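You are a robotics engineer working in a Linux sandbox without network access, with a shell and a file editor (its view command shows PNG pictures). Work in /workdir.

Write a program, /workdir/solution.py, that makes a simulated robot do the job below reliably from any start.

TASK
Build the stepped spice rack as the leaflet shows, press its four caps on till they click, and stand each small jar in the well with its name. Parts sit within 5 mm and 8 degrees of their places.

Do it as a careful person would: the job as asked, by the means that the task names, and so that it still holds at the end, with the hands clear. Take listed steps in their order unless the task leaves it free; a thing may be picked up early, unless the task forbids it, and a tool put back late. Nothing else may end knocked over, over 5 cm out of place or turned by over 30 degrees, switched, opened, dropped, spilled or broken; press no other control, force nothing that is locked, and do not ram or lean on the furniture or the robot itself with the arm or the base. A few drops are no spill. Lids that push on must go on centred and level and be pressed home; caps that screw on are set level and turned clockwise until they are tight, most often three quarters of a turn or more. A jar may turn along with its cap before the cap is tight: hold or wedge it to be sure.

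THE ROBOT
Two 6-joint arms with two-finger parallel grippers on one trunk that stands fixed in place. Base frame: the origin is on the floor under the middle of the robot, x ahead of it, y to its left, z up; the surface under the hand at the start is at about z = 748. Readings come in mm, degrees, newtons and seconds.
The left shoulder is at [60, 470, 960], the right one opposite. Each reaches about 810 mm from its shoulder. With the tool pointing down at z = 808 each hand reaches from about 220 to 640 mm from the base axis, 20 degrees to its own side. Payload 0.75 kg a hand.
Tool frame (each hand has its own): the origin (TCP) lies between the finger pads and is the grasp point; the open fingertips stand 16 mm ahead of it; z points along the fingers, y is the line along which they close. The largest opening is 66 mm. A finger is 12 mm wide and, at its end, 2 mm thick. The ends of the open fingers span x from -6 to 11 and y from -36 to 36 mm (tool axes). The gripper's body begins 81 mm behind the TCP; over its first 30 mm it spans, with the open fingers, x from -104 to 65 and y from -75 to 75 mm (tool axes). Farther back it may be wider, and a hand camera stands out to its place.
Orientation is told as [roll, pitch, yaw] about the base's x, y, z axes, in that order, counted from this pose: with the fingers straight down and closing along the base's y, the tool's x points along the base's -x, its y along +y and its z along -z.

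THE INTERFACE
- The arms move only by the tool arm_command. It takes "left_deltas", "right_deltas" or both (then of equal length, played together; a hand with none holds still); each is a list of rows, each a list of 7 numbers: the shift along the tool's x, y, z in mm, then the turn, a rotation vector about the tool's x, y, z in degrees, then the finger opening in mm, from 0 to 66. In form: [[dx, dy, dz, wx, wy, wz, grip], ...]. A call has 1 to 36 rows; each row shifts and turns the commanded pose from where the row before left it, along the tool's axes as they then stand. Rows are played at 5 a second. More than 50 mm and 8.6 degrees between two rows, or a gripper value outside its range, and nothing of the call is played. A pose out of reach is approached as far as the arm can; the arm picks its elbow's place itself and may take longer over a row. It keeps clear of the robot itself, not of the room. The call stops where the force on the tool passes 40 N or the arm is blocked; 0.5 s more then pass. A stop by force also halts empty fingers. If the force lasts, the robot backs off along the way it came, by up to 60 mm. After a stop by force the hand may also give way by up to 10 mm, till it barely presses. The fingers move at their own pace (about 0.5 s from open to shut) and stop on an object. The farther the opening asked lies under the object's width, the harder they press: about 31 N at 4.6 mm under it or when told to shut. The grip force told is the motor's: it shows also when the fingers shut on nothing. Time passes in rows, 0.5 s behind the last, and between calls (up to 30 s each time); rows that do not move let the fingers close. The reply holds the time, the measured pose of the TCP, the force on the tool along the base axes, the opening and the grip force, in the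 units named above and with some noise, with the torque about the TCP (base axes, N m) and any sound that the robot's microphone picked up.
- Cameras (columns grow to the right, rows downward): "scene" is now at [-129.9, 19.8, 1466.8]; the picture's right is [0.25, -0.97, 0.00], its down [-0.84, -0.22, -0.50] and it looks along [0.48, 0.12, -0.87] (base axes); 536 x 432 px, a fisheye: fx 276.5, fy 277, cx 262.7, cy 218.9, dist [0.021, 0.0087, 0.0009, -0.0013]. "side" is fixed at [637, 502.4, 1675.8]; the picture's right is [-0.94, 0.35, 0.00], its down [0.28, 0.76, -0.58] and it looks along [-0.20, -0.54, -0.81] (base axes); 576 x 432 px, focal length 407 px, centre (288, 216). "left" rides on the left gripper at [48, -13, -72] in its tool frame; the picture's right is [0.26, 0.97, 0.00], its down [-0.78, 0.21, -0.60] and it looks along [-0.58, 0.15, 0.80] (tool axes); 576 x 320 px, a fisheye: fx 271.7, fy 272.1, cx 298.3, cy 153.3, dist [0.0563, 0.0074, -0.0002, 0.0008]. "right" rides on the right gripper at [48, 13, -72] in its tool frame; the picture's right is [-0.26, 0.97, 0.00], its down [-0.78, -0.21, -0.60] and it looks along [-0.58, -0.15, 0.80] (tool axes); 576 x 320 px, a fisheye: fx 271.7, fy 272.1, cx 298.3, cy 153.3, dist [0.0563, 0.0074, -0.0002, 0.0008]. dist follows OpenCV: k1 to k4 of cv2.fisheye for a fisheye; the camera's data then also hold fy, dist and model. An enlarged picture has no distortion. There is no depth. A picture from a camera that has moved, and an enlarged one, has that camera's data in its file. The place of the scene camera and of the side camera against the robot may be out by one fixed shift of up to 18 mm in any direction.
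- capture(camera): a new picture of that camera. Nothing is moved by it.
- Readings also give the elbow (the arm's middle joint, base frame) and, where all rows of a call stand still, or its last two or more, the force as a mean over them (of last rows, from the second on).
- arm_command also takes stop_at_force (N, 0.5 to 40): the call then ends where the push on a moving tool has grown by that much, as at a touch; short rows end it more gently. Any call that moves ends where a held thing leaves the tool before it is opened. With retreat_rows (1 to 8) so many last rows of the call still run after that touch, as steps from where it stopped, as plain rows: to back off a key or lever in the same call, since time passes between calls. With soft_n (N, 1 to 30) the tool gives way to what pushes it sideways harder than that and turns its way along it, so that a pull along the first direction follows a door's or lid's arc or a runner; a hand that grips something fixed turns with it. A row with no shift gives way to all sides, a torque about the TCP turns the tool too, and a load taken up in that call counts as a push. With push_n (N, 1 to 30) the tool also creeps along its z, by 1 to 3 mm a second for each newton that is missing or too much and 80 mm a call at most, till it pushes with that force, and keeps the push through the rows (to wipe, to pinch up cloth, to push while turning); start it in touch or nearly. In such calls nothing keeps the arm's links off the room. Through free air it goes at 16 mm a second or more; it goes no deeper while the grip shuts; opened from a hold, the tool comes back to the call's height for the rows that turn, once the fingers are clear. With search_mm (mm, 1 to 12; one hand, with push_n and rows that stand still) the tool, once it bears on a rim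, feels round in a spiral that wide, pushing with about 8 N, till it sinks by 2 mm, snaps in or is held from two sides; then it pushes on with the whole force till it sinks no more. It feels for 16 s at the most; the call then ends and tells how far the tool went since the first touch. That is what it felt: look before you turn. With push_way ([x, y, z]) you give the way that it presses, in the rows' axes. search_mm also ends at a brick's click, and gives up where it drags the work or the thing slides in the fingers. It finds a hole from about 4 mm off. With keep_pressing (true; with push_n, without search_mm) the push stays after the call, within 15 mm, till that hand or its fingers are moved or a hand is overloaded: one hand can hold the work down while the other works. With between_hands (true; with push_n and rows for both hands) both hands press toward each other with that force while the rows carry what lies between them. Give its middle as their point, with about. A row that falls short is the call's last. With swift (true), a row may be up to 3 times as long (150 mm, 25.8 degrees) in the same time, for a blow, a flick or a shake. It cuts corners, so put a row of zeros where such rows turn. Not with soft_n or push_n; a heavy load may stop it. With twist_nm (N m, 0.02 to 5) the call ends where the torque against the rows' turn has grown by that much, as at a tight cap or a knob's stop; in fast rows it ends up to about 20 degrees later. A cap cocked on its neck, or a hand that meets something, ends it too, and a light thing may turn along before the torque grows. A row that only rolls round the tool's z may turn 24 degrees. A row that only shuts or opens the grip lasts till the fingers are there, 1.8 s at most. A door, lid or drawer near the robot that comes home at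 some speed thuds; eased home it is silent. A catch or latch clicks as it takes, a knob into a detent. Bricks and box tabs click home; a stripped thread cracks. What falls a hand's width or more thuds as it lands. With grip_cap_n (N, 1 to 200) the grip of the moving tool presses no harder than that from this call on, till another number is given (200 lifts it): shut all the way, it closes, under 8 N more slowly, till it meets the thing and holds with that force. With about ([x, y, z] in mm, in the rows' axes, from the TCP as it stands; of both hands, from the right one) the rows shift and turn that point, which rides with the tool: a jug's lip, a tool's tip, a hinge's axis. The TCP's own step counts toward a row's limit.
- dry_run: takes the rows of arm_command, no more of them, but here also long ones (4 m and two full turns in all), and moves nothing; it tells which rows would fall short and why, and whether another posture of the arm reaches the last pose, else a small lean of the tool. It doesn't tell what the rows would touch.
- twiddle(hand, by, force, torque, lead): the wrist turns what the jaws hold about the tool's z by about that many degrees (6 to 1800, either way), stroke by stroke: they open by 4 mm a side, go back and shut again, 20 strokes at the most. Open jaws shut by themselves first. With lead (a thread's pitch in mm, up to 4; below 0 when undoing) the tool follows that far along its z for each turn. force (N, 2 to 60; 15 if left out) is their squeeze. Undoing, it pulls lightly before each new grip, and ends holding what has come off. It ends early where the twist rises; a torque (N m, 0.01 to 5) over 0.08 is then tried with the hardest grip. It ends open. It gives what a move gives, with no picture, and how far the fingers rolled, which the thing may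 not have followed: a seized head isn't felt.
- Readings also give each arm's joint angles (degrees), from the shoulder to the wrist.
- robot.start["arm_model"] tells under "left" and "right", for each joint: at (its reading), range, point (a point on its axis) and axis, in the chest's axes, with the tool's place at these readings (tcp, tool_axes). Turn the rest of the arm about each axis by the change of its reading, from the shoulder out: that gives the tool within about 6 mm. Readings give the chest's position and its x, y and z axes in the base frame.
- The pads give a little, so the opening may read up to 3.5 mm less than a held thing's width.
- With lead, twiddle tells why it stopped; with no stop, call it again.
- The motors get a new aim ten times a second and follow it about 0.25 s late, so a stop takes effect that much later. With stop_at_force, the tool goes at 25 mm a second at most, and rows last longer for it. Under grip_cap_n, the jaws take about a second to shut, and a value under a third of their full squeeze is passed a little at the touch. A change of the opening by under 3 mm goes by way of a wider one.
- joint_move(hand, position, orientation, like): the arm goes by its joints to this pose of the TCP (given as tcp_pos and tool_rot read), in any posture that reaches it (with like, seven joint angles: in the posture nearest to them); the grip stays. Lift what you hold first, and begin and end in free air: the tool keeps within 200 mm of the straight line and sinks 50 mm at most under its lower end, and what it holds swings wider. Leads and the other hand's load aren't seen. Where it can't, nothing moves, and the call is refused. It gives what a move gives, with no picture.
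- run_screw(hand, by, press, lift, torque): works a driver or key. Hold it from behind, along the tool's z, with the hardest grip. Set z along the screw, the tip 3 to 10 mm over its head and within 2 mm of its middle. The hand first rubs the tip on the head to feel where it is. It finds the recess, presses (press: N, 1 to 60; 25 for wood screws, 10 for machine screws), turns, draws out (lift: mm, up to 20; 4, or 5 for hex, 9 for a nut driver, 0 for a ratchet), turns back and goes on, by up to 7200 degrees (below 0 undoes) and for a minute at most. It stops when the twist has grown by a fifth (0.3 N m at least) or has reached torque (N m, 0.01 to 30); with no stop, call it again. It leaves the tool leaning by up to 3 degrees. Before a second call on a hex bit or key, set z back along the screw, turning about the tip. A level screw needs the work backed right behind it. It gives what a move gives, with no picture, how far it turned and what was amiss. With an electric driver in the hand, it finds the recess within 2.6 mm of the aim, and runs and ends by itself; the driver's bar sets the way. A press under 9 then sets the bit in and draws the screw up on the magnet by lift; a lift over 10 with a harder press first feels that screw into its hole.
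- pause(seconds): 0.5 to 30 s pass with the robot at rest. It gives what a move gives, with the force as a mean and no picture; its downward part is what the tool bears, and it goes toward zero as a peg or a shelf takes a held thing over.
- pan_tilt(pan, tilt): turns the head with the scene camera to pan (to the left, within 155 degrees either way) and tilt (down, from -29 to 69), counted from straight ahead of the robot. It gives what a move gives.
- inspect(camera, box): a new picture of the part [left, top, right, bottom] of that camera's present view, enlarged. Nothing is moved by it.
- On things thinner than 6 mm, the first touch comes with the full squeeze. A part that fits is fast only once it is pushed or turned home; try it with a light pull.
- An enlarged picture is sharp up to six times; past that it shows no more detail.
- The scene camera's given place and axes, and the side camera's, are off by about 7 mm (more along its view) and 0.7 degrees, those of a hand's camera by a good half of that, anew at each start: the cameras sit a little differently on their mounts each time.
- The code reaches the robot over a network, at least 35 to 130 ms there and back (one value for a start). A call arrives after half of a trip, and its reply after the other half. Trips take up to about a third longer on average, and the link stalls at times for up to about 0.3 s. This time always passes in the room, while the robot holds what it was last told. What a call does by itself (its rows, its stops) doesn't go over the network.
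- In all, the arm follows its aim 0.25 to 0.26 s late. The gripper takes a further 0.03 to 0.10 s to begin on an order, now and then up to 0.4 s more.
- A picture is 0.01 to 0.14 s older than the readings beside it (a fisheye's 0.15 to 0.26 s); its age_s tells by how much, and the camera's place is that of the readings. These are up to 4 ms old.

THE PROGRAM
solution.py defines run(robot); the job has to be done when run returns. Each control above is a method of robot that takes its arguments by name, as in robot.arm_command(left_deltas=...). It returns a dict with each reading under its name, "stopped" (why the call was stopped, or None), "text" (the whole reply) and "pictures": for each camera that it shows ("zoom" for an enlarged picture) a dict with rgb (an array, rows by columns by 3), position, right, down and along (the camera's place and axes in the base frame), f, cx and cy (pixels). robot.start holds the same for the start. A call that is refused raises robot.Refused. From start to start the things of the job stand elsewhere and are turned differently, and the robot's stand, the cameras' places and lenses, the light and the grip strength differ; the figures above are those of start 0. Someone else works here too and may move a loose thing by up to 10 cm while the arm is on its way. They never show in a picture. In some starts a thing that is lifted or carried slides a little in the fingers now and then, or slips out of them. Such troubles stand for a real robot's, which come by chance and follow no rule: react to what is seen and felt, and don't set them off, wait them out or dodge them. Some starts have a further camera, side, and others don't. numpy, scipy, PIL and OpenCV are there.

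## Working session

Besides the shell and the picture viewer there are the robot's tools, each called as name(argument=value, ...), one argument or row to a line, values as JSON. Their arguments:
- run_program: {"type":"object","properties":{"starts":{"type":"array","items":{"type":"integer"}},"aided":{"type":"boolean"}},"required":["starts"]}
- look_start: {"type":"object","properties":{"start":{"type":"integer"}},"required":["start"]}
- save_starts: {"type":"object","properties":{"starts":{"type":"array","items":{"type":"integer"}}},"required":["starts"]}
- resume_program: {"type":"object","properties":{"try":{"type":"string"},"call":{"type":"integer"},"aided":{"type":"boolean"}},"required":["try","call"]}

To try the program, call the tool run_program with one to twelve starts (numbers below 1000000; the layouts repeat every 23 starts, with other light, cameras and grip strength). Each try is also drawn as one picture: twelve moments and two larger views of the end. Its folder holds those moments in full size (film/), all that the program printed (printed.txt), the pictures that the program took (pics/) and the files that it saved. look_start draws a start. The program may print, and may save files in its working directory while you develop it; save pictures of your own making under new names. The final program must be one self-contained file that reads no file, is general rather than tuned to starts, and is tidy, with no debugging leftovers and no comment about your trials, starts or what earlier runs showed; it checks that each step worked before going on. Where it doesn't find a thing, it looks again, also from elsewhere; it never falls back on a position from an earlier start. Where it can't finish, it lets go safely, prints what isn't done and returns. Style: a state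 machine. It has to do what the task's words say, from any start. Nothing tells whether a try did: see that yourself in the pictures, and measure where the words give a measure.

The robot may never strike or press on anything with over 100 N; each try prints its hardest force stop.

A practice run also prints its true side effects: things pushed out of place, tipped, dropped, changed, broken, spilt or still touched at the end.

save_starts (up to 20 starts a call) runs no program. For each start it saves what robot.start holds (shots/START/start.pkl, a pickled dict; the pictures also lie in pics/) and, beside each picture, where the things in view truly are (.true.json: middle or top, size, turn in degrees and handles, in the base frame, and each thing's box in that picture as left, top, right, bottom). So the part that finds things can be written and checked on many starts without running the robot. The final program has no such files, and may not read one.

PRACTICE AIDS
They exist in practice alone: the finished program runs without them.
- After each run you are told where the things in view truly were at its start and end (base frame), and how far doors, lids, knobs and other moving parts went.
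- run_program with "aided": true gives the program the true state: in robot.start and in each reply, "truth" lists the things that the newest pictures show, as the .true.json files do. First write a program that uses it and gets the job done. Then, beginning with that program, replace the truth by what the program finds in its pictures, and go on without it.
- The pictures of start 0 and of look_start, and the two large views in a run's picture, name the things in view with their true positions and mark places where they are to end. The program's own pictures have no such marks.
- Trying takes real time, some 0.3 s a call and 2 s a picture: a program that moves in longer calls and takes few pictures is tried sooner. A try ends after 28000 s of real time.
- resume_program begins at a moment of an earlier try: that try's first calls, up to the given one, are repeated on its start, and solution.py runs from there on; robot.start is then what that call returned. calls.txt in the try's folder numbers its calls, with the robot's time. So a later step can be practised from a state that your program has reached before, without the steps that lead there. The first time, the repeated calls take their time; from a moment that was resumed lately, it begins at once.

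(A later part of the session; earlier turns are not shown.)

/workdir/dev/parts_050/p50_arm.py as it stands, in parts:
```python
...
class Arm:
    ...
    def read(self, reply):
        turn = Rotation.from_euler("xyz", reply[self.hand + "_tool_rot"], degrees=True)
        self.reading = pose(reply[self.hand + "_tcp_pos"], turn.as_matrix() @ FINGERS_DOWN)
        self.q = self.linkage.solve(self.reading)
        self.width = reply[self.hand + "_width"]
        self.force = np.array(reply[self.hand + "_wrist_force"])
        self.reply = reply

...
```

run_program(
  starts=[136,137,138,139,140,141,142,143,144,145,146,147],
)

```text
start 136: the program ran to its end; ended at 1178 s after 600 calls; force stops 0; side effects: none; picture: runs/050_start136/film.png
truly, at the start (base frame, mm): spice rack plinth middle [552.0, 37.0, 770.0], turned -90.0 degrees; stepped side middle [387.0, 128.0, 822.0], turned 180.0 degrees; stepped side middle [386.0, -52.0, 822.0], turned 180.0 degrees; small salt jar middle [346.0, -209.0, 795.0], turned 176.0 degrees; small paprika jar middle [421.0, -248.0, 795.0], turned -94.0 degrees; small dill jar middle [315.0, -416.0, 783.0], turned 95.0 degrees; small turmeric jar middle [580.0, -199.0, 795.0], turned 144.0 degrees; small pepper jar middle [510.0, -204.0, 795.0], turned -168.0 degrees; light jar shelf middle [493.0, 308.0, 767.0], turned 0.0 degrees; small cinnamon jar middle [501.0, -454.0, 768.0], turned 180.0 degrees; small poppy jar middle [549.0, -290.0, 795.0], turned 177.0 degrees; small curry jar middle [410.0, -446.0, 768.0], turned 179.0 degrees; small sumac jar middle [598.0, -371.0, 795.0], turned 50.0 degrees; small rose jar middle [651.0, -238.0, 795.0], turned 128.0 degrees; dark jar shelf middle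 [540.0, 483.0, 766.0], turned -136.0 degrees; notched rail middle [493.0, 241.0, 770.0], turned 0.0 degrees
truly, at the end (base frame, mm): spice rack plinth middle [514.0, 36.0, 770.0], turned -90.0 degrees; stepped side middle [515.0, 181.0, 830.0], turned -90.0 degrees; stepped side middle [513.0, -109.0, 830.0], turned -90.0 degrees; small salt jar middle [475.0, 139.0, 840.0], turned 156.0 degrees; small paprika jar middle [473.0, 88.0, 840.0], turned -108.0 degrees; small dill jar middle [473.0, 37.0, 840.0], turned 19.0 degrees; small turmeric jar middle [472.0, -14.0, 840.0], turned -170.0 degrees; small pepper jar middle [473.0, -66.0, 840.0], turned -168.0 degrees; light jar shelf middle [473.0, 36.0, 805.0], turned -90.0 degrees; small cinnamon jar middle [535.0, 137.0, 888.0], turned -144.0 degrees; small poppy jar middle [536.0, 86.0, 888.0], turned -143.0 degrees; small curry jar middle [535.0, 35.0, 888.0], turned -54.0 degrees; small sumac jar middle [536.0, -16.0, 888.0], turned -104.0 degrees; small rose jar middle [536.0, -66.0, 891.0], turned 117.0 degrees; dark jar shelf middle [535.0, 35.0, 853.0], turned -91.0 degrees; notched rail middle [577.0, 36.0, 883.0], turned -90.0 degrees
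Backing off: stopped in row 8 (right hand): the held thing left the tool; the commanded pose is now the measured one
The rack is built and filled.

start 137: the program ran to its end; ended at 1116 s after 549 calls; force stops 0; side effects: none; picture: runs/050_start137/film.png
truly, at the start (base frame, mm): spice rack plinth middle [550.0, 40.0, 770.0], turned -90.0 degrees; stepped side middle [385.0, 130.0, 822.0], turned -180.0 degrees; stepped side middle [385.0, -50.0, 822.0], turned -180.0 degrees; small salt jar middle [427.0, 14.0, 795.0], turned 175.0 degrees; small paprika jar middle [583.0, -367.0, 795.0], turned 110.0 degrees; small dill jar middle [491.0, -313.0, 795.0], turned 77.0 degrees; small turmeric jar middle [326.0, -52.0, 795.0], turned -2.0 degrees; small pepper jar middle [697.0, -310.0, 783.0], turned -71.0 degrees; light jar shelf middle [490.0, 310.0, 767.0], turned 0.0 degrees; small cinnamon jar middle [397.0, -351.0, 795.0], turned -26.0 degrees; small poppy jar middle [349.0, -278.0, 795.0], turned 178.0 degrees; small curry jar middle [670.0, -409.0, 783.0], turned 171.0 degrees; small sumac jar middle [413.0, -437.0, 783.0], turned 55.0 degrees; small rose jar middle [473.0, -182.0, 795.0], turned 149.0 degrees; dark jar shelf middle [490.0, 400.0, 767.0], turned 0.0 degrees; notched rail middle [490.0, 243.0, 770.0], turned 0.0 degrees
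truly, at the end (base frame, mm): spice rack plinth middle [548.0, 40.0, 770.0], turned -90.0 degrees; stepped side middle [549.0, 185.0, 830.0], turned -90.0 degrees; stepped side middle [547.0, -105.0, 830.0], turned -90.0 degrees; small salt jar middle [508.0, 141.0, 840.0], turned 124.0 degrees; small paprika jar middle [508.0, 90.0, 840.0], turned 126.0 degrees; small dill jar middle [508.0, 42.0, 840.0], turned 77.0 degrees; small turmeric jar middle [509.0, -10.0, 843.0], turned 68.0 degrees; small pepper jar middle [506.0, -62.0, 840.0], turned -81.0 degrees; light jar shelf middle [507.0, 40.0, 805.0], turned -90.0 degrees; small cinnamon jar middle [570.0, 141.0, 888.0], turned 124.0 degrees; small poppy jar middle [568.0, 92.0, 888.0], turned -73.0 degrees; small curry jar middle [569.0, 38.0, 888.0], turned 119.0 degrees; small sumac jar middle [568.0, -10.0, 888.0], turned 45.0 degrees; small rose jar middle [569.0, -61.0, 888.0], turned -172.0 degrees; dark jar shelf middle [569.0, 39.0, 853.0], turned -90.0 degrees; notched rail middle [611.0, 40.0, 883.0], turned -90.0 degrees
The rack is built and filled.

start 138: the program ran to its end; ended at 1030 s after 539 calls; force stops 0; side effects: none; picture: runs/050_start138/film.png
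truly, at the start (base frame, mm): spice rack plinth middle [550.0, -60.0, 770.0], turned -90.0 degrees; stepped side middle [385.0, 30.0, 822.0], turned 180.0 degrees; stepped side middle [385.0, -150.0, 822.0], turned 180.0 degrees; small salt jar middle [710.0, -348.0, 783.0], turned -72.0 degrees; small paprika jar middle [345.0, -324.0, 795.0], turned -6.0 degrees; small dill jar middle [337.0, -137.0, 795.0], turned -169.0 degrees; small turmeric jar middle [550.0, -280.0, 795.0], turned -81.0 degrees; small pepper jar middle [681.0, -483.0, 783.0], turned -95.0 degrees; light jar shelf middle [490.0, 210.0, 767.0], turned 0.0 degrees; small cinnamon jar middle [598.0, -538.0, 768.0], turned -180.0 degrees; small poppy jar middle [505.0, -534.0, 783.0], turned 42.0 degrees; small curry jar middle [472.0, -296.0, 795.0], turned -166.0 degrees; small sumac jar middle [326.0, -439.0, 795.0], turned 131.0 degrees; small rose jar middle [515.0, -393.0, 795.0], turned 163.0 degrees; dark jar shelf middle [537.0, 336.0, 767.0], turned -11.0 degrees; notched rail middle [490.0, 143.0, 770.0], turned 0.0 degrees
truly, at the end (base frame, mm): spice rack plinth middle [551.0, -60.0, 770.0], turned -90.0 degrees; stepped side middle [551.0, 86.0, 830.0], turned -90.0 degrees; stepped side middle [551.0, -204.0, 830.0], turned -90.0 degrees; small salt jar middle [511.0, 44.0, 840.0], turned -1.0 degrees; small paprika jar middle [511.0, -7.0, 840.0], turned -57.0 degrees; small dill jar middle [509.0, -59.0, 840.0], turned -109.0 degrees; small turmeric jar middle [510.0, -109.0, 843.0], turned -122.0 degrees; small pepper jar middle [509.0, -160.0, 840.0], turned -96.0 degrees; light jar shelf middle [509.0, -59.0, 805.0], turned -90.0 degrees; small cinnamon jar middle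 [574.0, 42.0, 888.0], turned -109.0 degrees; small poppy jar middle [574.0, -7.0, 888.0], turned 72.0 degrees; small curry jar middle [574.0, -58.0, 888.0], turned -157.0 degrees; small sumac jar middle [575.0, -108.0, 888.0], turned 80.0 degrees; small rose jar middle [574.0, -160.0, 888.0], turned 133.0 degrees; dark jar shelf middle [573.0, -59.0, 853.0], turned -90.0 degrees; notched rail middle [615.0, -60.0, 883.0], turned -90.0 degrees
The rack is built and filled.

start 139: the program ran to its end; ended at 1334 s after 682 calls; force stops 0; side effects: none; picture: runs/050_start139/film.png
truly, at the start (base frame, mm): spice rack plinth middle [514.0, 78.0, 770.0], turned -90.0 degrees; stepped side middle [349.0, 167.0, 822.0], turned -180.0 degrees; stepped side middle [350.0, -13.0, 822.0], turned -180.0 degrees; small salt jar middle [506.0, -382.0, 783.0], turned -123.0 degrees; small paprika jar middle [620.0, -225.0, 795.0], turned -132.0 degrees; small dill jar middle [455.0, -203.0, 795.0], turned 3.0 degrees; small turmeric jar middle [287.0, 65.0, 795.0], turned -44.0 degrees; small pepper jar middle [371.0, -305.0, 795.0], turned 55.0 degrees; light jar shelf middle [453.0, 348.0, 767.0], turned 0.0 degrees; small cinnamon jar middle [522.0, -140.0, 795.0], turned 112.0 degrees; small poppy jar middle [516.0, -216.0, 795.0], turned -99.0 degrees; small curry jar middle [598.0, -308.0, 795.0], turned 105.0 degrees; small sumac jar middle [596.0, -381.0, 783.0], turned -46.0 degrees; small rose jar middle [370.0, -395.0, 783.0], turned -14.0 degrees; dark jar shelf middle [491.0, 481.0, 767.0], turned -11.0 degrees; notched rail middle [453.0, 281.0, 770.0], turned 0.0 degrees
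truly, at the end (base frame, mm): spice rack plinth middle [513.0, 77.0, 770.0], turned -90.0 degrees; stepped side middle [515.0, 222.0, 830.0], turned -90.0 degrees; stepped side middle [513.0, -68.0, 830.0], turned -90.0 degrees; small salt jar middle [475.0, 178.0, 840.0], turned -94.0 degrees; small paprika jar middle [474.0, 127.0, 840.0], turned 177.0 degrees; small dill jar middle [471.0, 76.0, 840.0], turned -18.0 degrees; small turmeric jar middle [473.0, 25.0, 840.0], turned -95.0 degrees; small pepper jar middle [473.0, -25.0, 840.0], turned -33.0 degrees; light jar shelf middle [472.0, 77.0, 805.0], turned -90.0 degrees; small cinnamon jar middle [536.0, 178.0, 888.0], turned 13.0 degrees; small poppy jar middle [537.0, 126.0, 888.0], turned -110.0 degrees; small curry jar middle [537.0, 76.0, 888.0], turned 24.0 degrees; small sumac jar middle [537.0, 27.0, 888.0], turned -32.0 degrees; small rose jar middle [536.0, -25.0, 888.0], turned -89.0 degrees; dark jar shelf middle [535.0, 76.0, 853.0], turned -90.0 degrees; notched rail middle [577.0, 77.0, 883.0], turned -90.0 degrees
Backing off: stopped in row 14 (left hand): the held thing left the tool; the commanded pose is now the measured one
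Backing off: stopped in row 2 (right hand): the held thing left the tool; the commanded pose is now the measured one
Backing off: stopped in row 4 (right hand): the held thing left the tool; the commanded pose is now the measured one
Backing off: stopped in row 2 (right hand): the held thing left the tool; the commanded pose is now the measured one
Backing off: stopped in row 2 (right hand): the held thing left the tool; the commanded pose is now the measured one
The rack is built and filled.

start 140: the program ran to its end; ended at 1107 s after 569 calls; force stops 0; side effects: none; picture: runs/050_start140/film.png
truly, at the start (base frame, mm): spice rack plinth middle [550.0, 40.0, 770.0], turned -90.0 degrees; stepped side middle [385.0, 130.0, 822.0], turned -180.0 degrees; stepped side middle [385.0, -50.0, 822.0], turned -180.0 degrees; small salt jar middle [425.0, -61.0, 795.0], turned -4.0 degrees; small paprika jar middle [550.0, -367.0, 795.0], turned 48.0 degrees; small dill jar middle [352.0, -386.0, 795.0], turned -44.0 degrees; small turmeric jar middle [328.0, -57.0, 795.0], turned 80.0 degrees; small pepper jar middle [621.0, -253.0, 795.0], turned -135.0 degrees; light jar shelf middle [490.0, 310.0, 767.0], turned 0.0 degrees; small cinnamon jar middle [701.0, -255.0, 783.0], turned -94.0 degrees; small poppy jar middle [715.0, -337.0, 783.0], turned 120.0 degrees; small curry jar middle [425.0, -302.0, 795.0], turned -86.0 degrees; small sumac jar middle [638.0, -180.0, 795.0], turned 139.0 degrees; small rose jar middle [509.0, -450.0, 783.0], turned 159.0 degrees; dark jar shelf middle [527.0, 481.0, 765.0], turned 6.0 degrees; notched rail middle [490.0, 243.0, 770.0], turned 0.0 degrees
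truly, at the end (base frame, mm): spice rack plinth middle [511.0, 40.0, 770.0], turned -90.0 degrees; stepped side middle [511.0, 185.0, 830.0], turned -90.0 degrees; stepped side middle [511.0, -105.0, 830.0], turned -90.0 degrees; small salt jar middle [469.0, 142.0, 840.0], turned -43.0 degrees; small paprika jar middle [469.0, 91.0, 840.0], turned 58.0 degrees; small dill jar middle [470.0, 42.0, 840.0], turned -93.0 degrees; small turmeric jar middle [469.0, -11.0, 840.0], turned 140.0 degrees; small pepper jar middle [469.0, -63.0, 840.0], turned -135.0 degrees; light jar shelf middle [469.0, 40.0, 805.0], turned -90.0 degrees; small cinnamon jar middle [531.0, 143.0, 888.0], turned -165.0 degrees; small poppy jar middle [532.0, 91.0, 888.0], turned 60.0 degrees; small curry jar middle [533.0, 41.0, 888.0], turned -96.0 degrees; small sumac jar middle [534.0, -10.0, 888.0], turned 169.0 degrees; small rose jar middle [532.0, -62.0, 888.0], turned 169.0 degrees; dark jar shelf middle [532.0, 40.0, 853.0], turned -90.0 degrees; notched rail middle [574.0, 40.0, 883.0], turned -90.0 degrees
The rack is built and filled.

start 141: the program ran to its end; ended at 1224 s after 595 calls; force stops 0; side effects: none; picture: runs/050_start141/film.png
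truly, at the start (base frame, mm): spice rack plinth middle [553.0, -26.0, 770.0], turned -91.0 degrees; stepped side middle [390.0, 67.0, 822.0], turned 179.0 degrees; stepped side middle [386.0, -113.0, 822.0], turned 179.0 degrees; small salt jar middle [333.0, -156.0, 795.0], turned -9.0 degrees; small paprika jar middle [427.0, -528.0, 783.0], turned -16.0 degrees; small dill jar middle [589.0, -512.0, 768.0], turned -1.0 degrees; small turmeric jar middle [410.0, -245.0, 795.0], turned 50.0 degrees; small pepper jar middle [730.0, -466.0, 768.0], turned 46.0 degrees; light jar shelf middle [498.0, 245.0, 767.0], turned -1.0 degrees; small cinnamon jar middle [619.0, -247.0, 795.0], turned -109.0 degrees; small poppy jar middle [622.0, -326.0, 795.0], turned -134.0 degrees; small curry jar middle [346.0, -324.0, 795.0], turned 81.0 degrees; small sumac jar middle [428.0, -313.0, 795.0], turned -172.0 degrees; small rose jar middle [311.0, -471.0, 783.0], turned -139.0 degrees; dark jar shelf middle [485.0, 418.0, 766.0], turned 26.0 degrees; notched rail middle [497.0, 178.0, 770.0], turned -1.0 degrees
truly, at the end (base frame, mm): spice rack plinth middle [516.0, -26.0, 770.0], turned -92.0 degrees; stepped side middle [519.0, 119.0, 830.0], turned -91.0 degrees; stepped side middle [512.0, -171.0, 830.0], turned -92.0 degrees; small salt jar middle [333.0, -156.0, 795.0], turned -9.0 degrees; small paprika jar middle [427.0, -528.0, 783.0], turned -16.0 degrees; small dill jar middle [589.0, -512.0, 768.0], turned -1.0 degrees; small turmeric jar middle [410.0, -245.0, 795.0], turned 50.0 degrees; small pepper jar middle [738.0, -585.0, 768.0], turned 169.0 degrees; light jar shelf middle [474.0, -25.0, 805.0], turned -91.0 degrees; small cinnamon jar middle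 [540.0, 75.0, 888.0], turned -80.0 degrees; small poppy jar middle [537.0, 23.0, 888.0], turned -117.0 degrees; small curry jar middle [536.0, -28.0, 888.0], turned 43.0 degrees; small sumac jar middle [536.0, -79.0, 888.0], turned -173.0 degrees; small rose jar middle [536.0, -130.0, 888.0], turned 100.0 degrees; dark jar shelf middle [537.0, -27.0, 853.0], turned -91.0 degrees; notched rail middle [579.0, -27.0, 883.0], turned -91.0 degrees
Backing off: stopped in row 8 (left hand): the held thing left the tool; the commanded pose is now the measured one
Not done: pepper jar, turmeric jar, dill jar, paprika jar, salt jar

start 142: the program ran to its end; ended at 947 s after 501 calls; force stops 0; side effects: none; picture: runs/050_start142/film.png
truly, at the start (base frame, mm): spice rack plinth middle [500.0, 90.0, 770.0], turned -90.0 degrees; stepped side middle [335.0, 180.0, 822.0], turned -180.0 degrees; stepped side middle [335.0, 0.0, 822.0], turned -180.0 degrees; small salt jar middle [354.0, -260.0, 795.0], turned -175.0 degrees; small paprika jar middle [365.0, -188.0, 795.0], turned -171.0 degrees; small dill jar middle [445.0, -401.0, 768.0], turned 1.0 degrees; small turmeric jar middle [657.0, -243.0, 783.0], turned -159.0 degrees; small pepper jar middle [372.0, -48.0, 795.0], turned -90.0 degrees; light jar shelf middle [440.0, 360.0, 767.0], turned 0.0 degrees; small cinnamon jar middle [526.0, -272.0, 795.0], turned 154.0 degrees; small poppy jar middle [289.0, -78.0, 795.0], turned -144.0 degrees; small curry jar middle [498.0, -122.0, 795.0], turned -130.0 degrees; small sumac jar middle [298.0, -231.0, 795.0], turned 4.0 degrees; small rose jar middle [361.0, -395.0, 768.0], turned -1.0 degrees; dark jar shelf middle [477.0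, 531.0, 765.0], turned 173.0 degrees; notched rail middle [440.0, 293.0, 770.0], turned 0.0 degrees
truly, at the end (base frame, mm): spice rack plinth middle [500.0, 90.0, 770.0], turned -90.0 degrees; stepped side middle [499.0, 235.0, 830.0], turned -90.0 degrees; stepped side middle [500.0, -55.0, 830.0], turned -90.0 degrees; small salt jar middle [456.0, 194.0, 840.0], turned -5.0 degrees; small paprika jar middle [456.0, 141.0, 840.0], turned 169.0 degrees; small dill jar middle [458.0, 91.0, 840.0], turned 73.0 degrees; small turmeric jar middle [458.0, 41.0, 840.0], turned -108.0 degrees; small pepper jar middle [458.0, -12.0, 840.0], turned -49.0 degrees; light jar shelf middle [457.0, 91.0, 805.0], turned -90.0 degrees; small cinnamon jar middle [521.0, 193.0, 888.0], turned -86.0 degrees; small poppy jar middle [520.0, 140.0, 888.0], turned -164.0 degrees; small curry jar middle [522.0, 91.0, 888.0], turned 151.0 degrees; small sumac jar middle [520.0, 40.0, 888.0], turned -56.0 degrees; small rose jar middle [523.0, -12.0, 888.0], turned 57.0 degrees; dark jar shelf middle [521.0, 91.0, 853.0], turned -90.0 degrees; notched rail middle [563.0, 90.0, 883.0], turned -90.0 degrees
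The rack is built and filled.

start 143: the program ran to its end; ended at 1084 s after 539 calls; force stops 0; side effects: none; picture: runs/050_start143/film.png
truly, at the start (base frame, mm): spice rack plinth middle [550.0, 40.0, 770.0], turned -90.0 degrees; stepped side middle [385.0, 130.0, 822.0], turned -180.0 degrees; stepped side middle [385.0, -50.0, 822.0], turned -180.0 degrees; small salt jar middle [623.0, -313.0, 795.0], turned -23.0 degrees; small paprika jar middle [410.0, -218.0, 795.0], turned 178.0 degrees; small dill jar middle [413.0, -342.0, 795.0], turned -163.0 degrees; small turmeric jar middle [508.0, -415.0, 783.0], turned -135.0 degrees; small pepper jar middle [386.0, -438.0, 783.0], turned -122.0 degrees; light jar shelf middle [490.0, 310.0, 767.0], turned 0.0 degrees; small cinnamon jar middle [577.0, -169.0, 795.0], turned 129.0 degrees; small poppy jar middle [611.0, -246.0, 795.0], turned 126.0 degrees; small curry jar middle [577.0, -435.0, 783.0], turned 160.0 degrees; small sumac jar middle [483.0, -323.0, 795.0], turned -64.0 degrees; small rose jar middle [725.0, -404.0, 768.0], turned 77.0 degrees; dark jar shelf middle [526.0, 396.0, 767.0], turned 6.0 degrees; notched rail middle [490.0, 243.0, 770.0], turned 0.0 degrees
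truly, at the end (base frame, mm): spice rack plinth middle [552.0, 40.0, 770.0], turned -90.0 degrees; stepped side middle [553.0, 185.0, 830.0], turned -90.0 degrees; stepped side middle [552.0, -105.0, 830.0], turned -90.0 degrees; small salt jar middle [512.0, 143.0, 840.0], turned -73.0 degrees; small paprika jar middle [512.0, 91.0, 840.0], turned 128.0 degrees; small dill jar middle [512.0, 42.0, 840.0], turned 177.0 degrees; small turmeric jar middle [512.0, -10.0, 840.0], turned -125.0 degrees; small pepper jar middle [510.0, -62.0, 840.0], turned 158.0 degrees; light jar shelf middle [511.0, 41.0, 805.0], turned -90.0 degrees; small cinnamon jar middle [575.0, 142.0, 888.0], turned 39.0 degrees; small poppy jar middle [575.0, 90.0, 888.0], turned 45.0 degrees; small curry jar middle [574.0, 40.0, 888.0], turned -110.0 degrees; small sumac jar middle [575.0, -9.0, 888.0], turned -55.0 degrees; small rose jar middle [573.0, -62.0, 888.0], turned -164.0 degrees; dark jar shelf middle [574.0, 40.0, 853.0], turned -90.0 degrees; notched rail middle [615.0, 40.0, 883.0], turned -90.0 degrees
The rack is built and filled.

start 144: the program ran to its end; ended at 1086 s after 573 calls; force stops 0; side effects: none; picture: runs/050_start144/film.png
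truly, at the start (base frame, mm): spice rack plinth middle [500.0, 90.0, 770.0], turned -90.0 degrees; stepped side middle [335.0, 180.0, 822.0], turned -180.0 degrees; stepped side middle [335.0, 0.0, 822.0], turned -180.0 degrees; small salt jar middle [278.0, -91.0, 795.0], turned 70.0 degrees; small paprika jar middle [348.0, -388.0, 768.0], turned -180.0 degrees; small dill jar middle [526.0, -109.0, 795.0], turned 169.0 degrees; small turmeric jar middle [433.0, -209.0, 795.0], turned -115.0 degrees; small pepper jar middle [277.0, 47.0, 795.0], turned -84.0 degrees; light jar shelf middle [440.0, 360.0, 767.0], turned 0.0 degrees; small cinnamon jar middle [535.0, -402.0, 768.0], turned -4.0 degrees; small poppy jar middle [678.0, -215.0, 768.0], turned -91.0 degrees; small curry jar middle [437.0, -384.0, 783.0], turned 68.0 degrees; small sumac jar middle [531.0, -198.0, 795.0], turned 129.0 degrees; small rose jar middle [646.0, -281.0, 783.0], turned -78.0 degrees; dark jar shelf middle [441.0, 497.0, 767.0], turned -3.0 degrees; notched rail middle [440.0, 293.0, 770.0], turned 0.0 degrees
truly, at the end (base frame, mm): spice rack plinth middle [501.0, 90.0, 770.0], turned -90.0 degrees; stepped side middle [502.0, 235.0, 830.0], turned -90.0 degrees; stepped side middle [501.0, -55.0, 830.0], turned -90.0 degrees; small salt jar middle [460.0, 192.0, 840.0], turned 119.0 degrees; small paprika jar middle [458.0, 140.0, 840.0], turned -164.0 degrees; small dill jar middle [461.0, 92.0, 840.0], turned 160.0 degrees; small turmeric jar middle [460.0, 41.0, 840.0], turned -54.0 degrees; small pepper jar middle [460.0, -12.0, 840.0], turned -133.0 degrees; light jar shelf middle [459.0, 91.0, 805.0], turned -90.0 degrees; small cinnamon jar middle [522.0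, 192.0, 888.0], turned 90.0 degrees; small poppy jar middle [521.0, 142.0, 888.0], turned -104.0 degrees; small curry jar middle [524.0, 88.0, 888.0], turned -61.0 degrees; small sumac jar middle [523.0, 40.0, 888.0], turned -171.0 degrees; small rose jar middle [523.0, -11.0, 888.0], turned -45.0 degrees; dark jar shelf middle [522.0, 90.0, 853.0], turned -90.0 degrees; notched rail middle [564.0, 90.0, 883.0], turned -90.0 degrees
Backing off: stopped in row 1 (right hand): the held thing left the tool; the commanded pose is now the measured one
The rack is built and filled.

start 145: the program ran to its end; ended at 376 s after 170 calls; force stops 8, the hardest at 40 N; side effects: none; picture: runs/050_start145/film.png
truly, at the start (base frame, mm): spice rack plinth middle [550.0, -60.0, 770.0], turned -90.0 degrees; stepped side middle [385.0, 30.0, 822.0], turned -180.0 degrees; stepped side middle [385.0, -150.0, 822.0], turned -180.0 degrees; small salt jar middle [422.0, -279.0, 795.0], turned 177.0 degrees; small paprika jar middle [499.0, -546.0, 783.0], turned -103.0 degrees; small dill jar middle [610.0, -555.0, 768.0], turned -180.0 degrees; small turmeric jar middle [326.0, -170.0, 795.0], turned -91.0 degrees; small pepper jar middle [551.0, -426.0, 795.0], turned -97.0 degrees; light jar shelf middle [490.0, 210.0, 767.0], turned 0.0 degrees; small cinnamon jar middle [709.0, -354.0, 783.0], turned 104.0 degrees; small poppy jar middle [579.0, -295.0, 795.0], turned 120.0 degrees; small curry jar middle [690.0, -419.0, 783.0], turned -128.0 degrees; small sumac jar middle [362.0, -416.0, 795.0], turned 109.0 degrees; small rose jar middle [447.0, -554.0, 768.0], turned -177.0 degrees; dark jar shelf middle [475.0, 385.0, 766.0], turned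 -150.0 degrees; notched rail middle [490.0, 143.0, 770.0], turned 0.0 degrees
truly, at the end (base frame, mm): spice rack plinth middle [514.0, -11.0, 770.0], turned -99.0 degrees; stepped side middle [538.0, 132.0, 830.0], turned -99.0 degrees; stepped side middle [490.0, -154.0, 830.0], turned -99.0 degrees; small salt jar middle [422.0, -279.0, 795.0], turned 177.0 degrees; small paprika jar middle [499.0, -546.0, 783.0], turned -103.0 degrees; small dill jar middle [610.0, -555.0, 768.0], turned -180.0 degrees; small turmeric jar middle [326.0, -170.0, 795.0], turned -91.0 degrees; small pepper jar middle [551.0, -426.0, 795.0], turned -98.0 degrees; light jar shelf middle [472.0, -4.0, 805.0], turned -100.0 degrees; small cinnamon jar middle [709.0, -354.0, 783.0], turned 104.0 degrees; small poppy jar middle [579.0, -295.0, 795.0], turned 119.0 degrees; small curry jar middle [690.0, -419.0, 783.0], turned -128.0 degrees; small sumac jar middle [362.0, -416.0, 795.0], turned 109.0 degrees; small rose jar middle [447.0, -554.0, 768.0], turned -177.0 degrees; dark jar shelf middle [517.0, -12.0, 853.0], turned -92.0 degrees; notched rail middle [491.0, 164.0, 770.0], turned -7.0 degrees
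Backing off: out of reach
Backing off: stopped in row 6 (left hand): the force on the tool passed its limit at 40 N (the readings are from after the stop); the commanded pose is now the measured one
Backing off: stopped in row 9 (left hand): the force on the tool passed its limit at 40 N (the readings are from after the stop); the commanded pose is now the measured one
Backing off: stopped in row 7 (left hand): the force on the tool passed its limit at 40 N (the readings are from after the stop); the commanded pose is now the measured one
Backing off: stopped in row 8 (left hand): the force on the tool passed its limit at 40 N (the readings are from after the stop); the commanded pose is now the measured one
Backing off: stopped in row 9 (left hand): the force on the tool passed its limit at 40 N (the readings are from after the stop); the commanded pose is now the measured one
Backing off: stopped in row 7 (left hand): the force on the tool passed its limit at 40 N (the readings are from after the stop); the commanded pose is now the measured one
Backing off: stopped in row 8 (left hand): the force on the tool passed its limit at 40 N (the readings are from after the stop); the commanded pose is now the measured one
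Backing off: stopped in row 8 (left hand): the force on the tool passed its limit at 40 N (the readings are from after the stop); the commanded pose is now the measured one
Not done: dark shelf, left cap of the light shelf, right cap of the light shelf, left cap of the dark shelf, right cap of the dark shelf, rail, rose jar, sumac jar, curry jar, poppy jar, cinnamon jar, pepper jar, turmeric jar, dill jar, paprika jar, salt jar

start 146: the program ran to its end; ended at 1470 s after 750 calls; force stops 0; side effects: none; picture: runs/050_start146/film.png
truly, at the start (base frame, mm): spice rack plinth middle [550.0, 40.0, 770.0], turned -90.0 degrees; stepped side middle [385.0, 130.0, 822.0], turned -180.0 degrees; stepped side middle [385.0, -50.0, 822.0], turned -180.0 degrees; small salt jar middle [470.0, -444.0, 783.0], turned 93.0 degrees; small paprika jar middle [559.0, -171.0, 795.0], turned 16.0 degrees; small dill jar middle [622.0, -419.0, 783.0], turned 37.0 degrees; small turmeric jar middle [459.0, -187.0, 795.0], turned -95.0 degrees; small pepper jar middle [354.0, -422.0, 783.0], turned -66.0 degrees; light jar shelf middle [490.0, 310.0, 767.0], turned 0.0 degrees; small cinnamon jar middle [592.0, -321.0, 795.0], turned -131.0 degrees; small poppy jar middle [699.0, -375.0, 783.0], turned -65.0 degrees; small curry jar middle [476.0, -376.0, 795.0], turned 79.0 degrees; small sumac jar middle [697.0, -283.0, 783.0], turned -139.0 degrees; small rose jar middle [548.0, -435.0, 783.0], turned 146.0 degrees; dark jar shelf middle [474.0, 415.0, 767.0], turned -170.0 degrees; notched rail middle [490.0, 243.0, 770.0], turned 0.0 degrees
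truly, at the end (base frame, mm): spice rack plinth middle [508.0, 39.0, 770.0], turned -90.0 degrees; stepped side middle [508.0, 185.0, 830.0], turned -90.0 degrees; stepped side middle [507.0, -105.0, 830.0], turned -90.0 degrees; small salt jar middle [470.0, -444.0, 783.0], turned 93.0 degrees; small paprika jar middle [466.0, 90.0, 840.0], turned 6.0 degrees; small dill jar middle [466.0, 41.0, 840.0], turned 56.0 degrees; small turmeric jar middle [464.0, -11.0, 840.0], turned -45.0 degrees; small pepper jar middle [464.0, -61.0, 840.0], turned 173.0 degrees; light jar shelf middle [465.0, 40.0, 805.0], turned -90.0 degrees; small cinnamon jar middle [531.0, 142.0, 888.0], turned 178.0 degrees; small poppy jar middle [530.0, 91.0, 888.0], turned -116.0 degrees; small curry jar middle [530.0, 41.0, 888.0], turned 99.0 degrees; small sumac jar middle [528.0, -11.0, 888.0], turned -99.0 degrees; small rose jar middle [529.0, -62.0, 888.0], turned 165.0 degrees; dark jar shelf middle [529.0, 39.0, 853.0], turned -90.0 degrees; notched rail middle [571.0, 39.0, 883.0], turned -90.0 degrees
Not done: salt jar

start 147: the program ran to its end; ended at 1006 s after 518 calls; force stops 0; side effects: none; picture: runs/050_start147/film.png
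truly, at the start (base frame, mm): spice rack plinth middle [551.0, -6.0, 770.0], turned -89.0 degrees; stepped side middle [384.0, 80.0, 822.0], turned -179.0 degrees; stepped side middle [388.0, -100.0, 822.0], turned -179.0 degrees; small salt jar middle [530.0, -462.0, 783.0], turned 70.0 degrees; small paprika jar middle [627.0, -299.0, 795.0], turned -98.0 degrees; small dill jar middle [686.0, -453.0, 783.0], turned 180.0 degrees; small turmeric jar middle [327.0, -60.0, 795.0], turned 119.0 degrees; small pepper jar middle [615.0, -499.0, 768.0], turned -179.0 degrees; light jar shelf middle [485.0, 262.0, 767.0], turned 1.0 degrees; small cinnamon jar middle [626.0, -225.0, 795.0], turned -107.0 degrees; small poppy jar middle [512.0, -292.0, 795.0], turned -78.0 degrees; small curry jar middle [449.0, -544.0, 783.0], turned 0.0 degrees; small sumac jar middle [511.0, -378.0, 795.0], turned -169.0 degrees; small rose jar middle [691.0, -344.0, 783.0], turned -67.0 degrees; dark jar shelf middle [484.0, 352.0, 767.0], turned 1.0 degrees; notched rail middle [487.0, 195.0, 770.0], turned 1.0 degrees
truly, at the end (base frame, mm): spice rack plinth middle [511.0, -8.0, 770.0], turned -89.0 degrees; stepped side middle [510.0, 137.0, 830.0], turned -89.0 degrees; stepped side middle [513.0, -153.0, 830.0], turned -89.0 degrees; small salt jar middle [470.0, 95.0, 840.0], turned 91.0 degrees; small paprika jar middle [470.0, 45.0, 840.0], turned -47.0 degrees; small dill jar middle [470.0, -8.0, 840.0], turned -130.0 degrees; small turmeric jar middle [469.0, -57.0, 840.0], turned -179.0 degrees; small pepper jar middle [470.0, -109.0, 840.0], turned -102.0 degrees; light jar shelf middle [470.0, -8.0, 805.0], turned -89.0 degrees; small cinnamon jar middle [533.0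, 96.0, 888.0], turned 154.0 degrees; small poppy jar middle [534.0, 44.0, 888.0], turned -77.0 degrees; small curry jar middle [534.0, -6.0, 888.0], turned 23.0 degrees; small sumac jar middle [535.0, -57.0, 888.0], turned -159.0 degrees; small rose jar middle [535.0, -110.0, 888.0], turned -66.0 degrees; dark jar shelf middle [533.0, -7.0, 853.0], turned -89.0 degrees; notched rail middle [575.0, -7.0, 883.0], turned -89.0 degrees
Backing off: stopped in row 9 (left hand): the held thing left the tool; the commanded pose is now the measured one
The rack is built and filled.
```

```bash
cd /workdir
for s in 136:rose 137:turmeric 138:turmeric; do echo "== $s"; awk -v n="STEP ${s#*:}" 'index($0,"STEP ")==1{p=(index($0,n)==1)} p' runs/050_start${s%:*}/log.txt | grep -av "near " | tail -22 | sed 's/| plinth.*//; s/| cam.*//' | cut -c1-150; grep -a "confirm ${s#*:}" runs/050_start${s%:*}/log.txt; done; diff dev/parts_044/p90_machine.py dev/parts/p90_machine.py | sed -n '/sightings\|verdict/,$p' | grep '^<'
```

```text
== 136:rose
  STAYS [[0.7, -1.0, 4.8]]
      own 1.06 0.69 40 w0.57
      rival 0.97 0.71 48 w0.56 [-5.1, -0.6, 8.9, -1.0, 1.7, 0.0]
   look 92 sup 0.90 682 | rose 0.69 40 w0.57 (0.1 0.3 -1.0 0.8 -0.2 0) 
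  STAYS [[0.5, 1.3, -1.0]]
[choose call 396 t 778 cpu 128 real 1221]
[make_way call 396 t 778 cpu 128 real 1222]
ASIDE poppy [ 561. -281.  760.] [('right', 350.0, -513.0)]
[fetch call 396 t 778 cpu 128 real 1222]
   look 93 sup 0.84 214 | poppy 0.80 64 w0.71 (-0.4 0.3 0.6 0 0 0) 
   look 94 sup 0.80 200 | poppy 0.76 75 w0.69 (0.2 0.2 -0.3 0 0 0) 
  before closing [ 0.91  0.02 -0.04  0.09  0.12 -0.02]
  width 38.5
[carry call 403 t 790 cpu 129 real 1233]
      own 1.15 0.78 66 w0.58
      rival 0.99 0.73 61 w0.54 [0.7, -0.2, -0.2, -0.1, -0.5, 0.0]
      rival 1.06 0.77 64 w0.61 [0.6, -0.1, -0.1, -0.1, -0.5, -0.0]
      rival 1.07 0.79 67 w0.59 [-0.0, 0.0, 0.0, 0.0, 0.0, 0.1]
      rival 1.08 0.79 68 w0.61 [-0.3, 0.0, 0.1, 0.0, 0.3, 0.1]
   look 95 sup 0.81 83 | poppy 0.78 66 w0.58 (0.1 -0.1 0.6 1.0 0.5 0) 
   look 96 sup 0.70 66 | poppy 0.70 52 w0.66 (0.6 -1.2 0.8 0 0 0) 
[choose call 409 t 799 cpu 129 real 1242]
     confirm rose 0.46 of 67 w0.35 [0.85 0.14 0.18]
== 137:turmeric
[insert call 452 t 941 cpu 128 real 1304]
      own 1.06 0.68 70 w0.57
      rival 0.98 0.72 75 w0.54 [-1.7, 2.7, 0.6, 2.1, 1.1, -0.5]
      rival 0.91 0.67 70 w0.49 [-1.8, 2.9, 0.7, 2.3, 1.2, -0.3]
      rival 0.93 0.66 69 w0.56 [-1.0, 2.2, 0.7, 1.6, 0.1, 0.1]
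      rival 0.95 0.72 73 w0.49 [0.2, -0.2, 0.1, -0.2, -0.1, 0.3]
   look 124 sup 0.78 706 | turmeric 0.68 70 w0.57 (0 0.2 0 0.2 0.3 0) 
  hover miss 0 [[0.3, -0.2, -2.2]]
  felt [[2.3, -2.6, 3.5]]
      own 1.09 0.73 70 w0.54
      rival 0.95 0.70 69 w0.52 [-3.2, 4.1, 1.4, 3.0, 2.3, -0.4]
      rival 0.96 0.71 69 w0.51 [-0.0, 0.1, -0.1, 0.2, -0.0, -0.3]
      rival 0.99 0.73 71 w0.54 [-0.1, -0.0, -0.0, -0.0, 0.1, 0.1]
      rival 0.97 0.71 69 w0.53 [0.2, -0.9, -0.2, -0.7, 0.1, 0.4]
      rival 0.90 0.68 67 w0.47 [-3.2, 4.1, 1.4, 3.1, 2.4, -0.8]
   look 125 sup 0.77 710 | turmeric 0.73 70 w0.54 (-0.1 -0.1 0 0.9 1.2 0) 
  IN? True [[0.7, -2.0, 4.0]]
[check call 460 t 954 cpu 131 real 1324]
      own 0.84 0.54 33 w0.43
   look 126 sup 0.70 265 | turmeric 0.54 33 w0.43 (-1.0 1.7 -0.5 0.5 0 0) 
  STAYS [[-0.7, 2.2, -0.5]]
[choose call 461 t 954 cpu 131 real 1326]
     confirm turmeric 0.45 of 69 w0.40 [-3.36  0.7  -0.76]
== 138:turmeric
      rival 0.72 0.52 39 w0.44 [-16.6, 12.1, 9.1, 12.6, 16.0, -0.1]
   look 116 sup 0.72 241 | turmeric 0.61 47 w0.45 (-0.1 0.1 0.2 0.4 -0.2 0) 
  hover miss 0 [[-0.1, -3.1, -0.6]]
  hover miss 0 [[0.4, -1.0, -0.9]]
  hover miss 0 [[-0.0, -0.5, -1.0]]
  felt [[-0.6, -0.7, 2.6]]
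      own 0.85 0.58 45 w0.35
      rival 0.86 0.62 48 w0.51 [-0.6, -0.8, -0.1, -0.6, 0.5, -0.2]
      rival 0.67 0.52 40 w0.32 [0.5, 0.2, 0.7, -0.2, -0.5, -0.2]
      rival 0.85 0.61 47 w0.50 [-0.6, -0.9, -0.2, -0.7, 0.5, 0.0]
      rival 0.67 0.51 36 w0.35 [2.6, -1.2, -20.1, -0.2, -0.7, 0.0]
      rival 0.74 0.56 45 w0.39 [-6.4, 4.4, 3.1, 3.4, 5.7, -0.2]
      rival 0.79 0.59 48 w0.41 [-5.5, 3.0, 2.6, 1.9, 4.9, -0.1]
      rival 0.84 0.62 48 w0.47 [-0.5, -1.2, -0.2, -1.0, 0.4, 0.1]
      rival 0.86 0.61 47 w0.52 [-0.4, -1.3, -0.2, -1.1, 0.4, 0.2]
   look 117 sup 0.72 256 | turmeric 0.64 49 w0.53 (0.5 0.1 -0.2 -0.1 0.1 0) 
  IN? True [[-1.0, -0.0, 2.8]]
[check call 466 t 908 cpu 114 real 1320]
      own 0.75 0.51 37 w0.32
   look 118 sup 0.67 267 | turmeric 0.51 37 w0.32 (2.2 1.0 2.5 0.1 0.7 0) 
  STAYS [[2.2, 1.1, 2.5]]
[choose call 467 t 908 cpu 114 real 1322]
     confirm turmeric 0.46 of 68 w0.33 [3.88 0.09 0.75]
<                 sightings.append(part.frame)
<                 if len(sightings) == 2:
<         part.frame = sightings[-1]
```

```bash
cd /workdir; cat dev/parts/p80_seats.py
```

```text
# ----------------------------------------------------------------------------------------------
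# The leaflet's steps, and the motions by which a part is worked into its place
# ----------------------------------------------------------------------------------------------

# How a kind of part is mounted: the points at which it goes in, the kind that carries it, and the
# heights over its seat at which it first touches, at which it sticks if it is not lined up, down to
# which it is tried, and under which it counts as home.
Joint = collections.namedtuple("Joint", "feet carrier entry stuck tried home")
BACK, LEFT = np.eye(3)[:2]
EAR = 3.5
ENDS = ((0, SIDE_Y, 0), (0, -SIDE_Y, 0))
JOINTS = {"side": Joint(((75, 0, 0), (-75, 0, 0)), "plinth", GROOVE_DEPTH, GROOVE_DEPTH, 5.5, 4.5),
          "shelf": Joint(ENDS, "side", PEG_HEIGHT, PEG_HEIGHT, 16.0, 6.0),
          "rail": Joint(ENDS, "side", 20.0, 10.0, 3.0, 4.5),
          "jar": Joint(((0, 0, 0),), "shelf", WELL_DEPTH, WELL_DEPTH, 0.0, 4.0),
          "cap": Joint(((0, 0, 0),), "side", PEG_HEIGHT - SHELF_THICKNESS, 7.0, 0.0, 5.0)}


class Seat:
    """A part's place in the plinth's frame, and the part once it is there."""

    def __init__(self, kind, name, position, words):
        self.kind, self.name, self.words = kind, name, words
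        self.frame = pose(position)
        self.feet = place(self.frame, JOINTS[kind].feet)
        self.part = None


def leaflet_seats():
    """All places, in the order in which the leaflet has them filled."""
    floor = PLINTH_HEIGHT - GROOVE_DEPTH
    ends = {"left": SIDE_Y, "right": -SIDE_Y}
    tiers = {"light shelf": LOW_PEG, "dark shelf": HIGH_PEG}
    seats = [Seat("side", "side", (0, y, floor), f"{end} side") for end, y in ends.items()]
    seats += [Seat("shelf", name, (x, 0, floor + z), name) for name, (x, z) in tiers.items()]
    seats += [Seat("cap", "cap", (x, y, floor + z + SHELF_THICKNESS), f"{end} cap of the {name}")
              for name, (x, z) in tiers.items() for end, y in ends.items()]
    seats.append(Seat("rail", "rail", (RAIL_SEAT[0], 0, floor + RAIL_SEAT[1]), "rail"))
    for name, (x, z) in reversed(tiers.items()):
        height = floor + z + SHELF_THICKNESS - WELL_DEPTH
        seats += [Seat("jar", spice, (x, (well - 2) * WELL_PITCH, height), f"{spice} jar")
                  for well, spice in enumerate(reversed(WELLS[name]))]
    return seats


def rack_doubt(rack):
    """How the plinth, with all that is on it, may have slid."""
    return rack, own_spread(rack[0].frame, (1.5, 1.5, 0.0), (0.0, 0.0, 0.4)), rack[0].position


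class Path:
    """The offsets of a part's feet from their places, row by row."""

    def __init__(self, offsets):
        self.offsets = [offsets]

    def move(self, change, steps):
        start = self.offsets[-1]
        self.offsets += [start + change * (step + 1) / steps for step in range(steps)]
        return self

    def sweep(self, way):
        """Once to and fro."""
        steps = 4 * round(0.6 + np.abs(way).max() / 1.8)
        self.move(0.0, steps)
        for step in range(1, steps):
            self.offsets[-1 - step] -= way * math.sin(2 * math.pi * step / steps)
        return self


class Socket:
    """A seat as it stands now: it follows the measured poses of the parts that carry it.

    Offsets are in the rack's axes, a row for each foot; spin is the part's turn in its seat.
    """

    def __init__(self, seat, rack, spin):
        self.seat, self.rack, self.spin = seat, rack, spin
        self.plinth, self.joint, self.count = rack[0], JOINTS[seat.kind], len(seat.feet)
        bearers = [part for part in rack if part.kind == self.joint.carrier]
        self.carriers = [min(bearers, key=lambda part: part.shape.distance(
            place(inverse(part.seated), [foot]))[0]) for foot in seat.feet]

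    @property
    def broadside(self):
        """The direction from which the heights of both feet show best; zero for a single foot."""
        span = self.seat.feet[0] - self.seat.feet[-1]
        return self.plinth.frame[:3, :3] @ unit(np.cross(UP, span))

    def anchors(self):
        """How far each opening is from where the plinth alone would have it."""
        into, mouths = inverse(self.plinth.frame), self.seat.feet + self.joint.entry * UP
        return np.array([place(into @ part.frame @ inverse(part.seated), mouth) - mouth
                         for part, mouth in zip(self.carriers, mouths)])

    def frame(self, offsets):
        """The part's pose with its feet at these offsets."""
        offsets = self.anchors() + offsets
        span = self.seat.feet[0] - self.seat.feet[-1]
        turn = np.degrees(np.cross(span, offsets[0] - offsets[-1]) / max(span @ span, 1.0))
        moved = nudged(self.seat.frame, np.r_[offsets.mean(axis=0), turn])
        return self.plinth.frame @ moved @ self.spin

    def over(self, heights):
        return self.frame(np.multiply.outer(heights, UP))

    def miss(self, frame):
        """The offsets of a part at this pose."""
        feet = place(inverse(self.plinth.frame) @ frame @ inverse(self.spin), self.joint.feet)
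        return feet - self.seat.feet - self.anchors()

    def holds(self, frame, height):
        """Whether a part at this pose is in line with the openings and under a height."""
        miss = self.miss(frame)
        return np.abs(miss[:, :2]).max() < 3.8 and miss[:, 2].max() < height

    def doubts(self):
        """Sets the mounted parts back to their seats, and tells how they may have shifted."""
        for part in self.rack:
            part.frame = self.plinth.frame @ part.seated
        return [rack_doubt(self.rack)] + [
            part.doubt((0.5, 0.4, 0.0), (0.6 * (part.kind == "side"), 0.0, 0.15), part.frame)
            for part in dict.fromkeys(self.carriers) if part is not self.plinth]

    def rivals(self, lowest):
        """The poses in which each foot has either sunk to a height or stayed on top."""
        levels = sorted({lowest, self.joint.stuck, self.joint.entry})
        return [self.over(heights) for heights in itertools.product(levels, repeat=self.count)]

    def approach(self, rise):
        """A pose over the openings; a shelf keeps to the front, clear of the step behind it."""
        return self.frame((self.joint.entry + rise) * UP
                          - 7.0 * (self.seat.kind == "shelf") * BACK)

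    def way_in(self, first, attempt):
        """Poses from just over the openings down; later attempts aim a little to one side."""
        kind, entry = self.seat.kind, self.joint.entry
        leading = (np.arange(self.count) == first)[:, None]
        if kind == "side":
            path = self.side_path(leading)
        else:
            path = Path((entry + 2.5 + 4.0 * ~leading) * UP).move(-4.5 * UP, 3)
        if kind == "shelf":
            path.sweep(1.8 * BACK * leading).move(-(3.0 + ~leading) * UP, 3)
            path.sweep(2.5 * BACK * ~leading)
        elif kind == "jar":
            path.sweep(1.8 * BACK).sweep(2.0 * LEFT)
        path.move(self.joint.tried * UP - path.offsets[-1], 4)
        aside = 1.3 * (attempt > 2) * rotation((0, 0, 150.0 * attempt))[:, 0]
        return [self.frame(offsets + aside) for offsets in path.offsets]

    def side_path(self, leading):
        """One corner dips into the groove and is drawn to its end; then the other follows."""
        ahead = BACK if leading[0, 0] else -BACK
        path = Path((self.joint.entry + 2.5 + 7.0 * ~leading) * UP - 3.5 * ahead)
        path.move(-5.0 * UP, 3).sweep(2.2 * LEFT).move(-2.5 * UP * leading, 1).move(6.5 * ahead, 4)
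        return path.move(-7.0 * UP * ~leading - ahead, 3).sweep(2.2 * LEFT * ~leading)

    def way_out(self, frame):
        """Poses that lift a part straight off the openings and level it."""
        miss = self.miss(frame)
        clear = miss * (1, 1, 0) + (self.joint.entry + 7.0) * UP
        return [self.frame(offsets) for offsets in np.linspace(miss, clear, 7)[1:]]
```

```bash
cd /workdir; for s in 136 137 138; do echo "== $s"; sed -n '/^\[inspect/,$p' runs/050_start$s/log.txt | grep -av "near \|rival\|own \|rack" | sed 's/| plinth.*//; s/| cam.*//' | cut -c1-130 | grep -a -v "confirm.* 0\.[6-9][0-9] of"; done; echo; echo "all confirm <0.62:"; grep -a "confirm" runs/0{33,38,44,50}_start*/log.txt | awk '$4<0.62' | sed 's/runs.//; s/.log.txt://' | cut -c1-90; sed -n '/def check/,/def reopen/p' dev/parts_044/p90_machine.py | tail -16
```

```text
== 136
[inspect call 583 t 1155 cpu 159 real 1663]
     confirm rose 0.46 of 67 w0.35 [0.85 0.14 0.18]
[check call 586 t 1162 cpu 160 real 1670]
   look 150 sup 0.75 555 | rose 0.64 37 w0.47 (-0.6 1.0 -0.9 -0.6 -1.5 0) 
  STAYS [[1.5, 0.7, -0.8]]
[choose call 589 t 1169 cpu 161 real 1677]
[inspect call 589 t 1169 cpu 161 real 1677]
[finish call 600 t 1176 cpu 162 real 1693]
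== 137
[inspect call 532 t 1092 cpu 147 real 1475]
     confirm turmeric 0.45 of 69 w0.40 [-3.36  0.7  -0.76]
[check call 541 t 1099 cpu 148 real 1529]
   look 147 sup 0.78 888 | turmeric 0.60 36 w0.54 (-0.1 1.8 -3.3 -1.4 -0.2 0) 
  STAYS [[-0.9, 0.4, -3.3]]
[choose call 544 t 1107 cpu 149 real 1537]
[inspect call 544 t 1107 cpu 149 real 1537]
[finish call 549 t 1115 cpu 151 real 1545]
== 138
[inspect call 519 t 1002 cpu 124 real 1441]
     confirm turmeric 0.46 of 68 w0.33 [3.88 0.09 0.75]
[check call 528 t 1010 cpu 126 real 1454]
   look 136 sup 0.68 796 | turmeric 0.60 54 w0.30 (4.5 -0.3 -1.3 -1.6 0.9 0) 
  STAYS [[5.2, -1.1, -1.3]]
   look 137 sup 0.76 685 | turmeric 0.57 37 w0.34 (0.8 0.4 2.4 -1.9 -1.4 0) 
  STAYS [[1.8, -1.0, 2.4]]
[choose call 534 t 1021 cpu 128 real 1466]
[inspect call 534 t 1021 cpu 128 real 1466]
[finish call 539 t 1028 cpu 129 real 1475]

all confirm <0.62:
050_start136     confirm rose 0.46 of 67 w0.35 [0.85 0.14 0.18]
050_start137     confirm turmeric 0.45 of 69 w0.40 [-3.36  0.7  -0.76]
050_start138     confirm turmeric 0.46 of 68 w0.33 [3.88 0.09 0.75]
050_start138     confirm salt 0.61 of 69 w0.58 [0.2  0.47 0.11]
            head = part if view or not part.round else None
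            fit = world.look(arm, [play, *socket.doubts()], head, socket.rivals(0.0)[1:])
            if fit and [part] not in fit.doubted:
                log("  STAYS", socket.miss(part.frame).round(1).tolist())
                if socket.holds(part.frame, socket.joint.home):
                    self.seat.part, part.seated = part, self.seat.frame @ socket.spin
                    return self.choose
                sightings.append(part.frame)
                if len(sightings) == 2:
                    break
        if not sightings:
            return self.lose
        part.frame = sightings[-1]
        return self.choose

    def reopen(self, seat):
```

```bash
cd /workdir; python - <<'EOF'
import re,glob,numpy as np
rows=[]
for f in sorted(glob.glob('runs/0[345][0348]_start*/log.txt')):
    L=open(f,errors='ignore').read()
    for blk in L.split('\nSTEP ')[1:]:
        if ' jar ' not in blk[:20]: continue
        m=re.findall(r'felt \[\[(.*?)\]\].*?IN\? (\w+) \[\[(.*?)\]\]\n\[check',blk,re.S)
        if not m: continue
        fe=re.findall(r'felt \[\[(.*?)\]\]',blk)[-1]
        rows.append((f[5:17],blk.split()[0],eval(fe),eval(m[-1][2]),re.findall(r'STAYS \[(.*?)\]\n',blk)))
z=np.array([r[2][2] for r in rows]); print(len(z),np.histogram(z,np.arange(-4,5,0.5)))
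for r in sorted(rows,key=lambda r:-r[2][2])[:22]: print(*r)
EOF
```

```text
Traceback (most recent call last):
  File "<stdin>", line 10, in <module>
  File "<string>", line 1
    1.7, 1.9, 6.9]]
                 ^
SyntaxError: unmatched ']'
```

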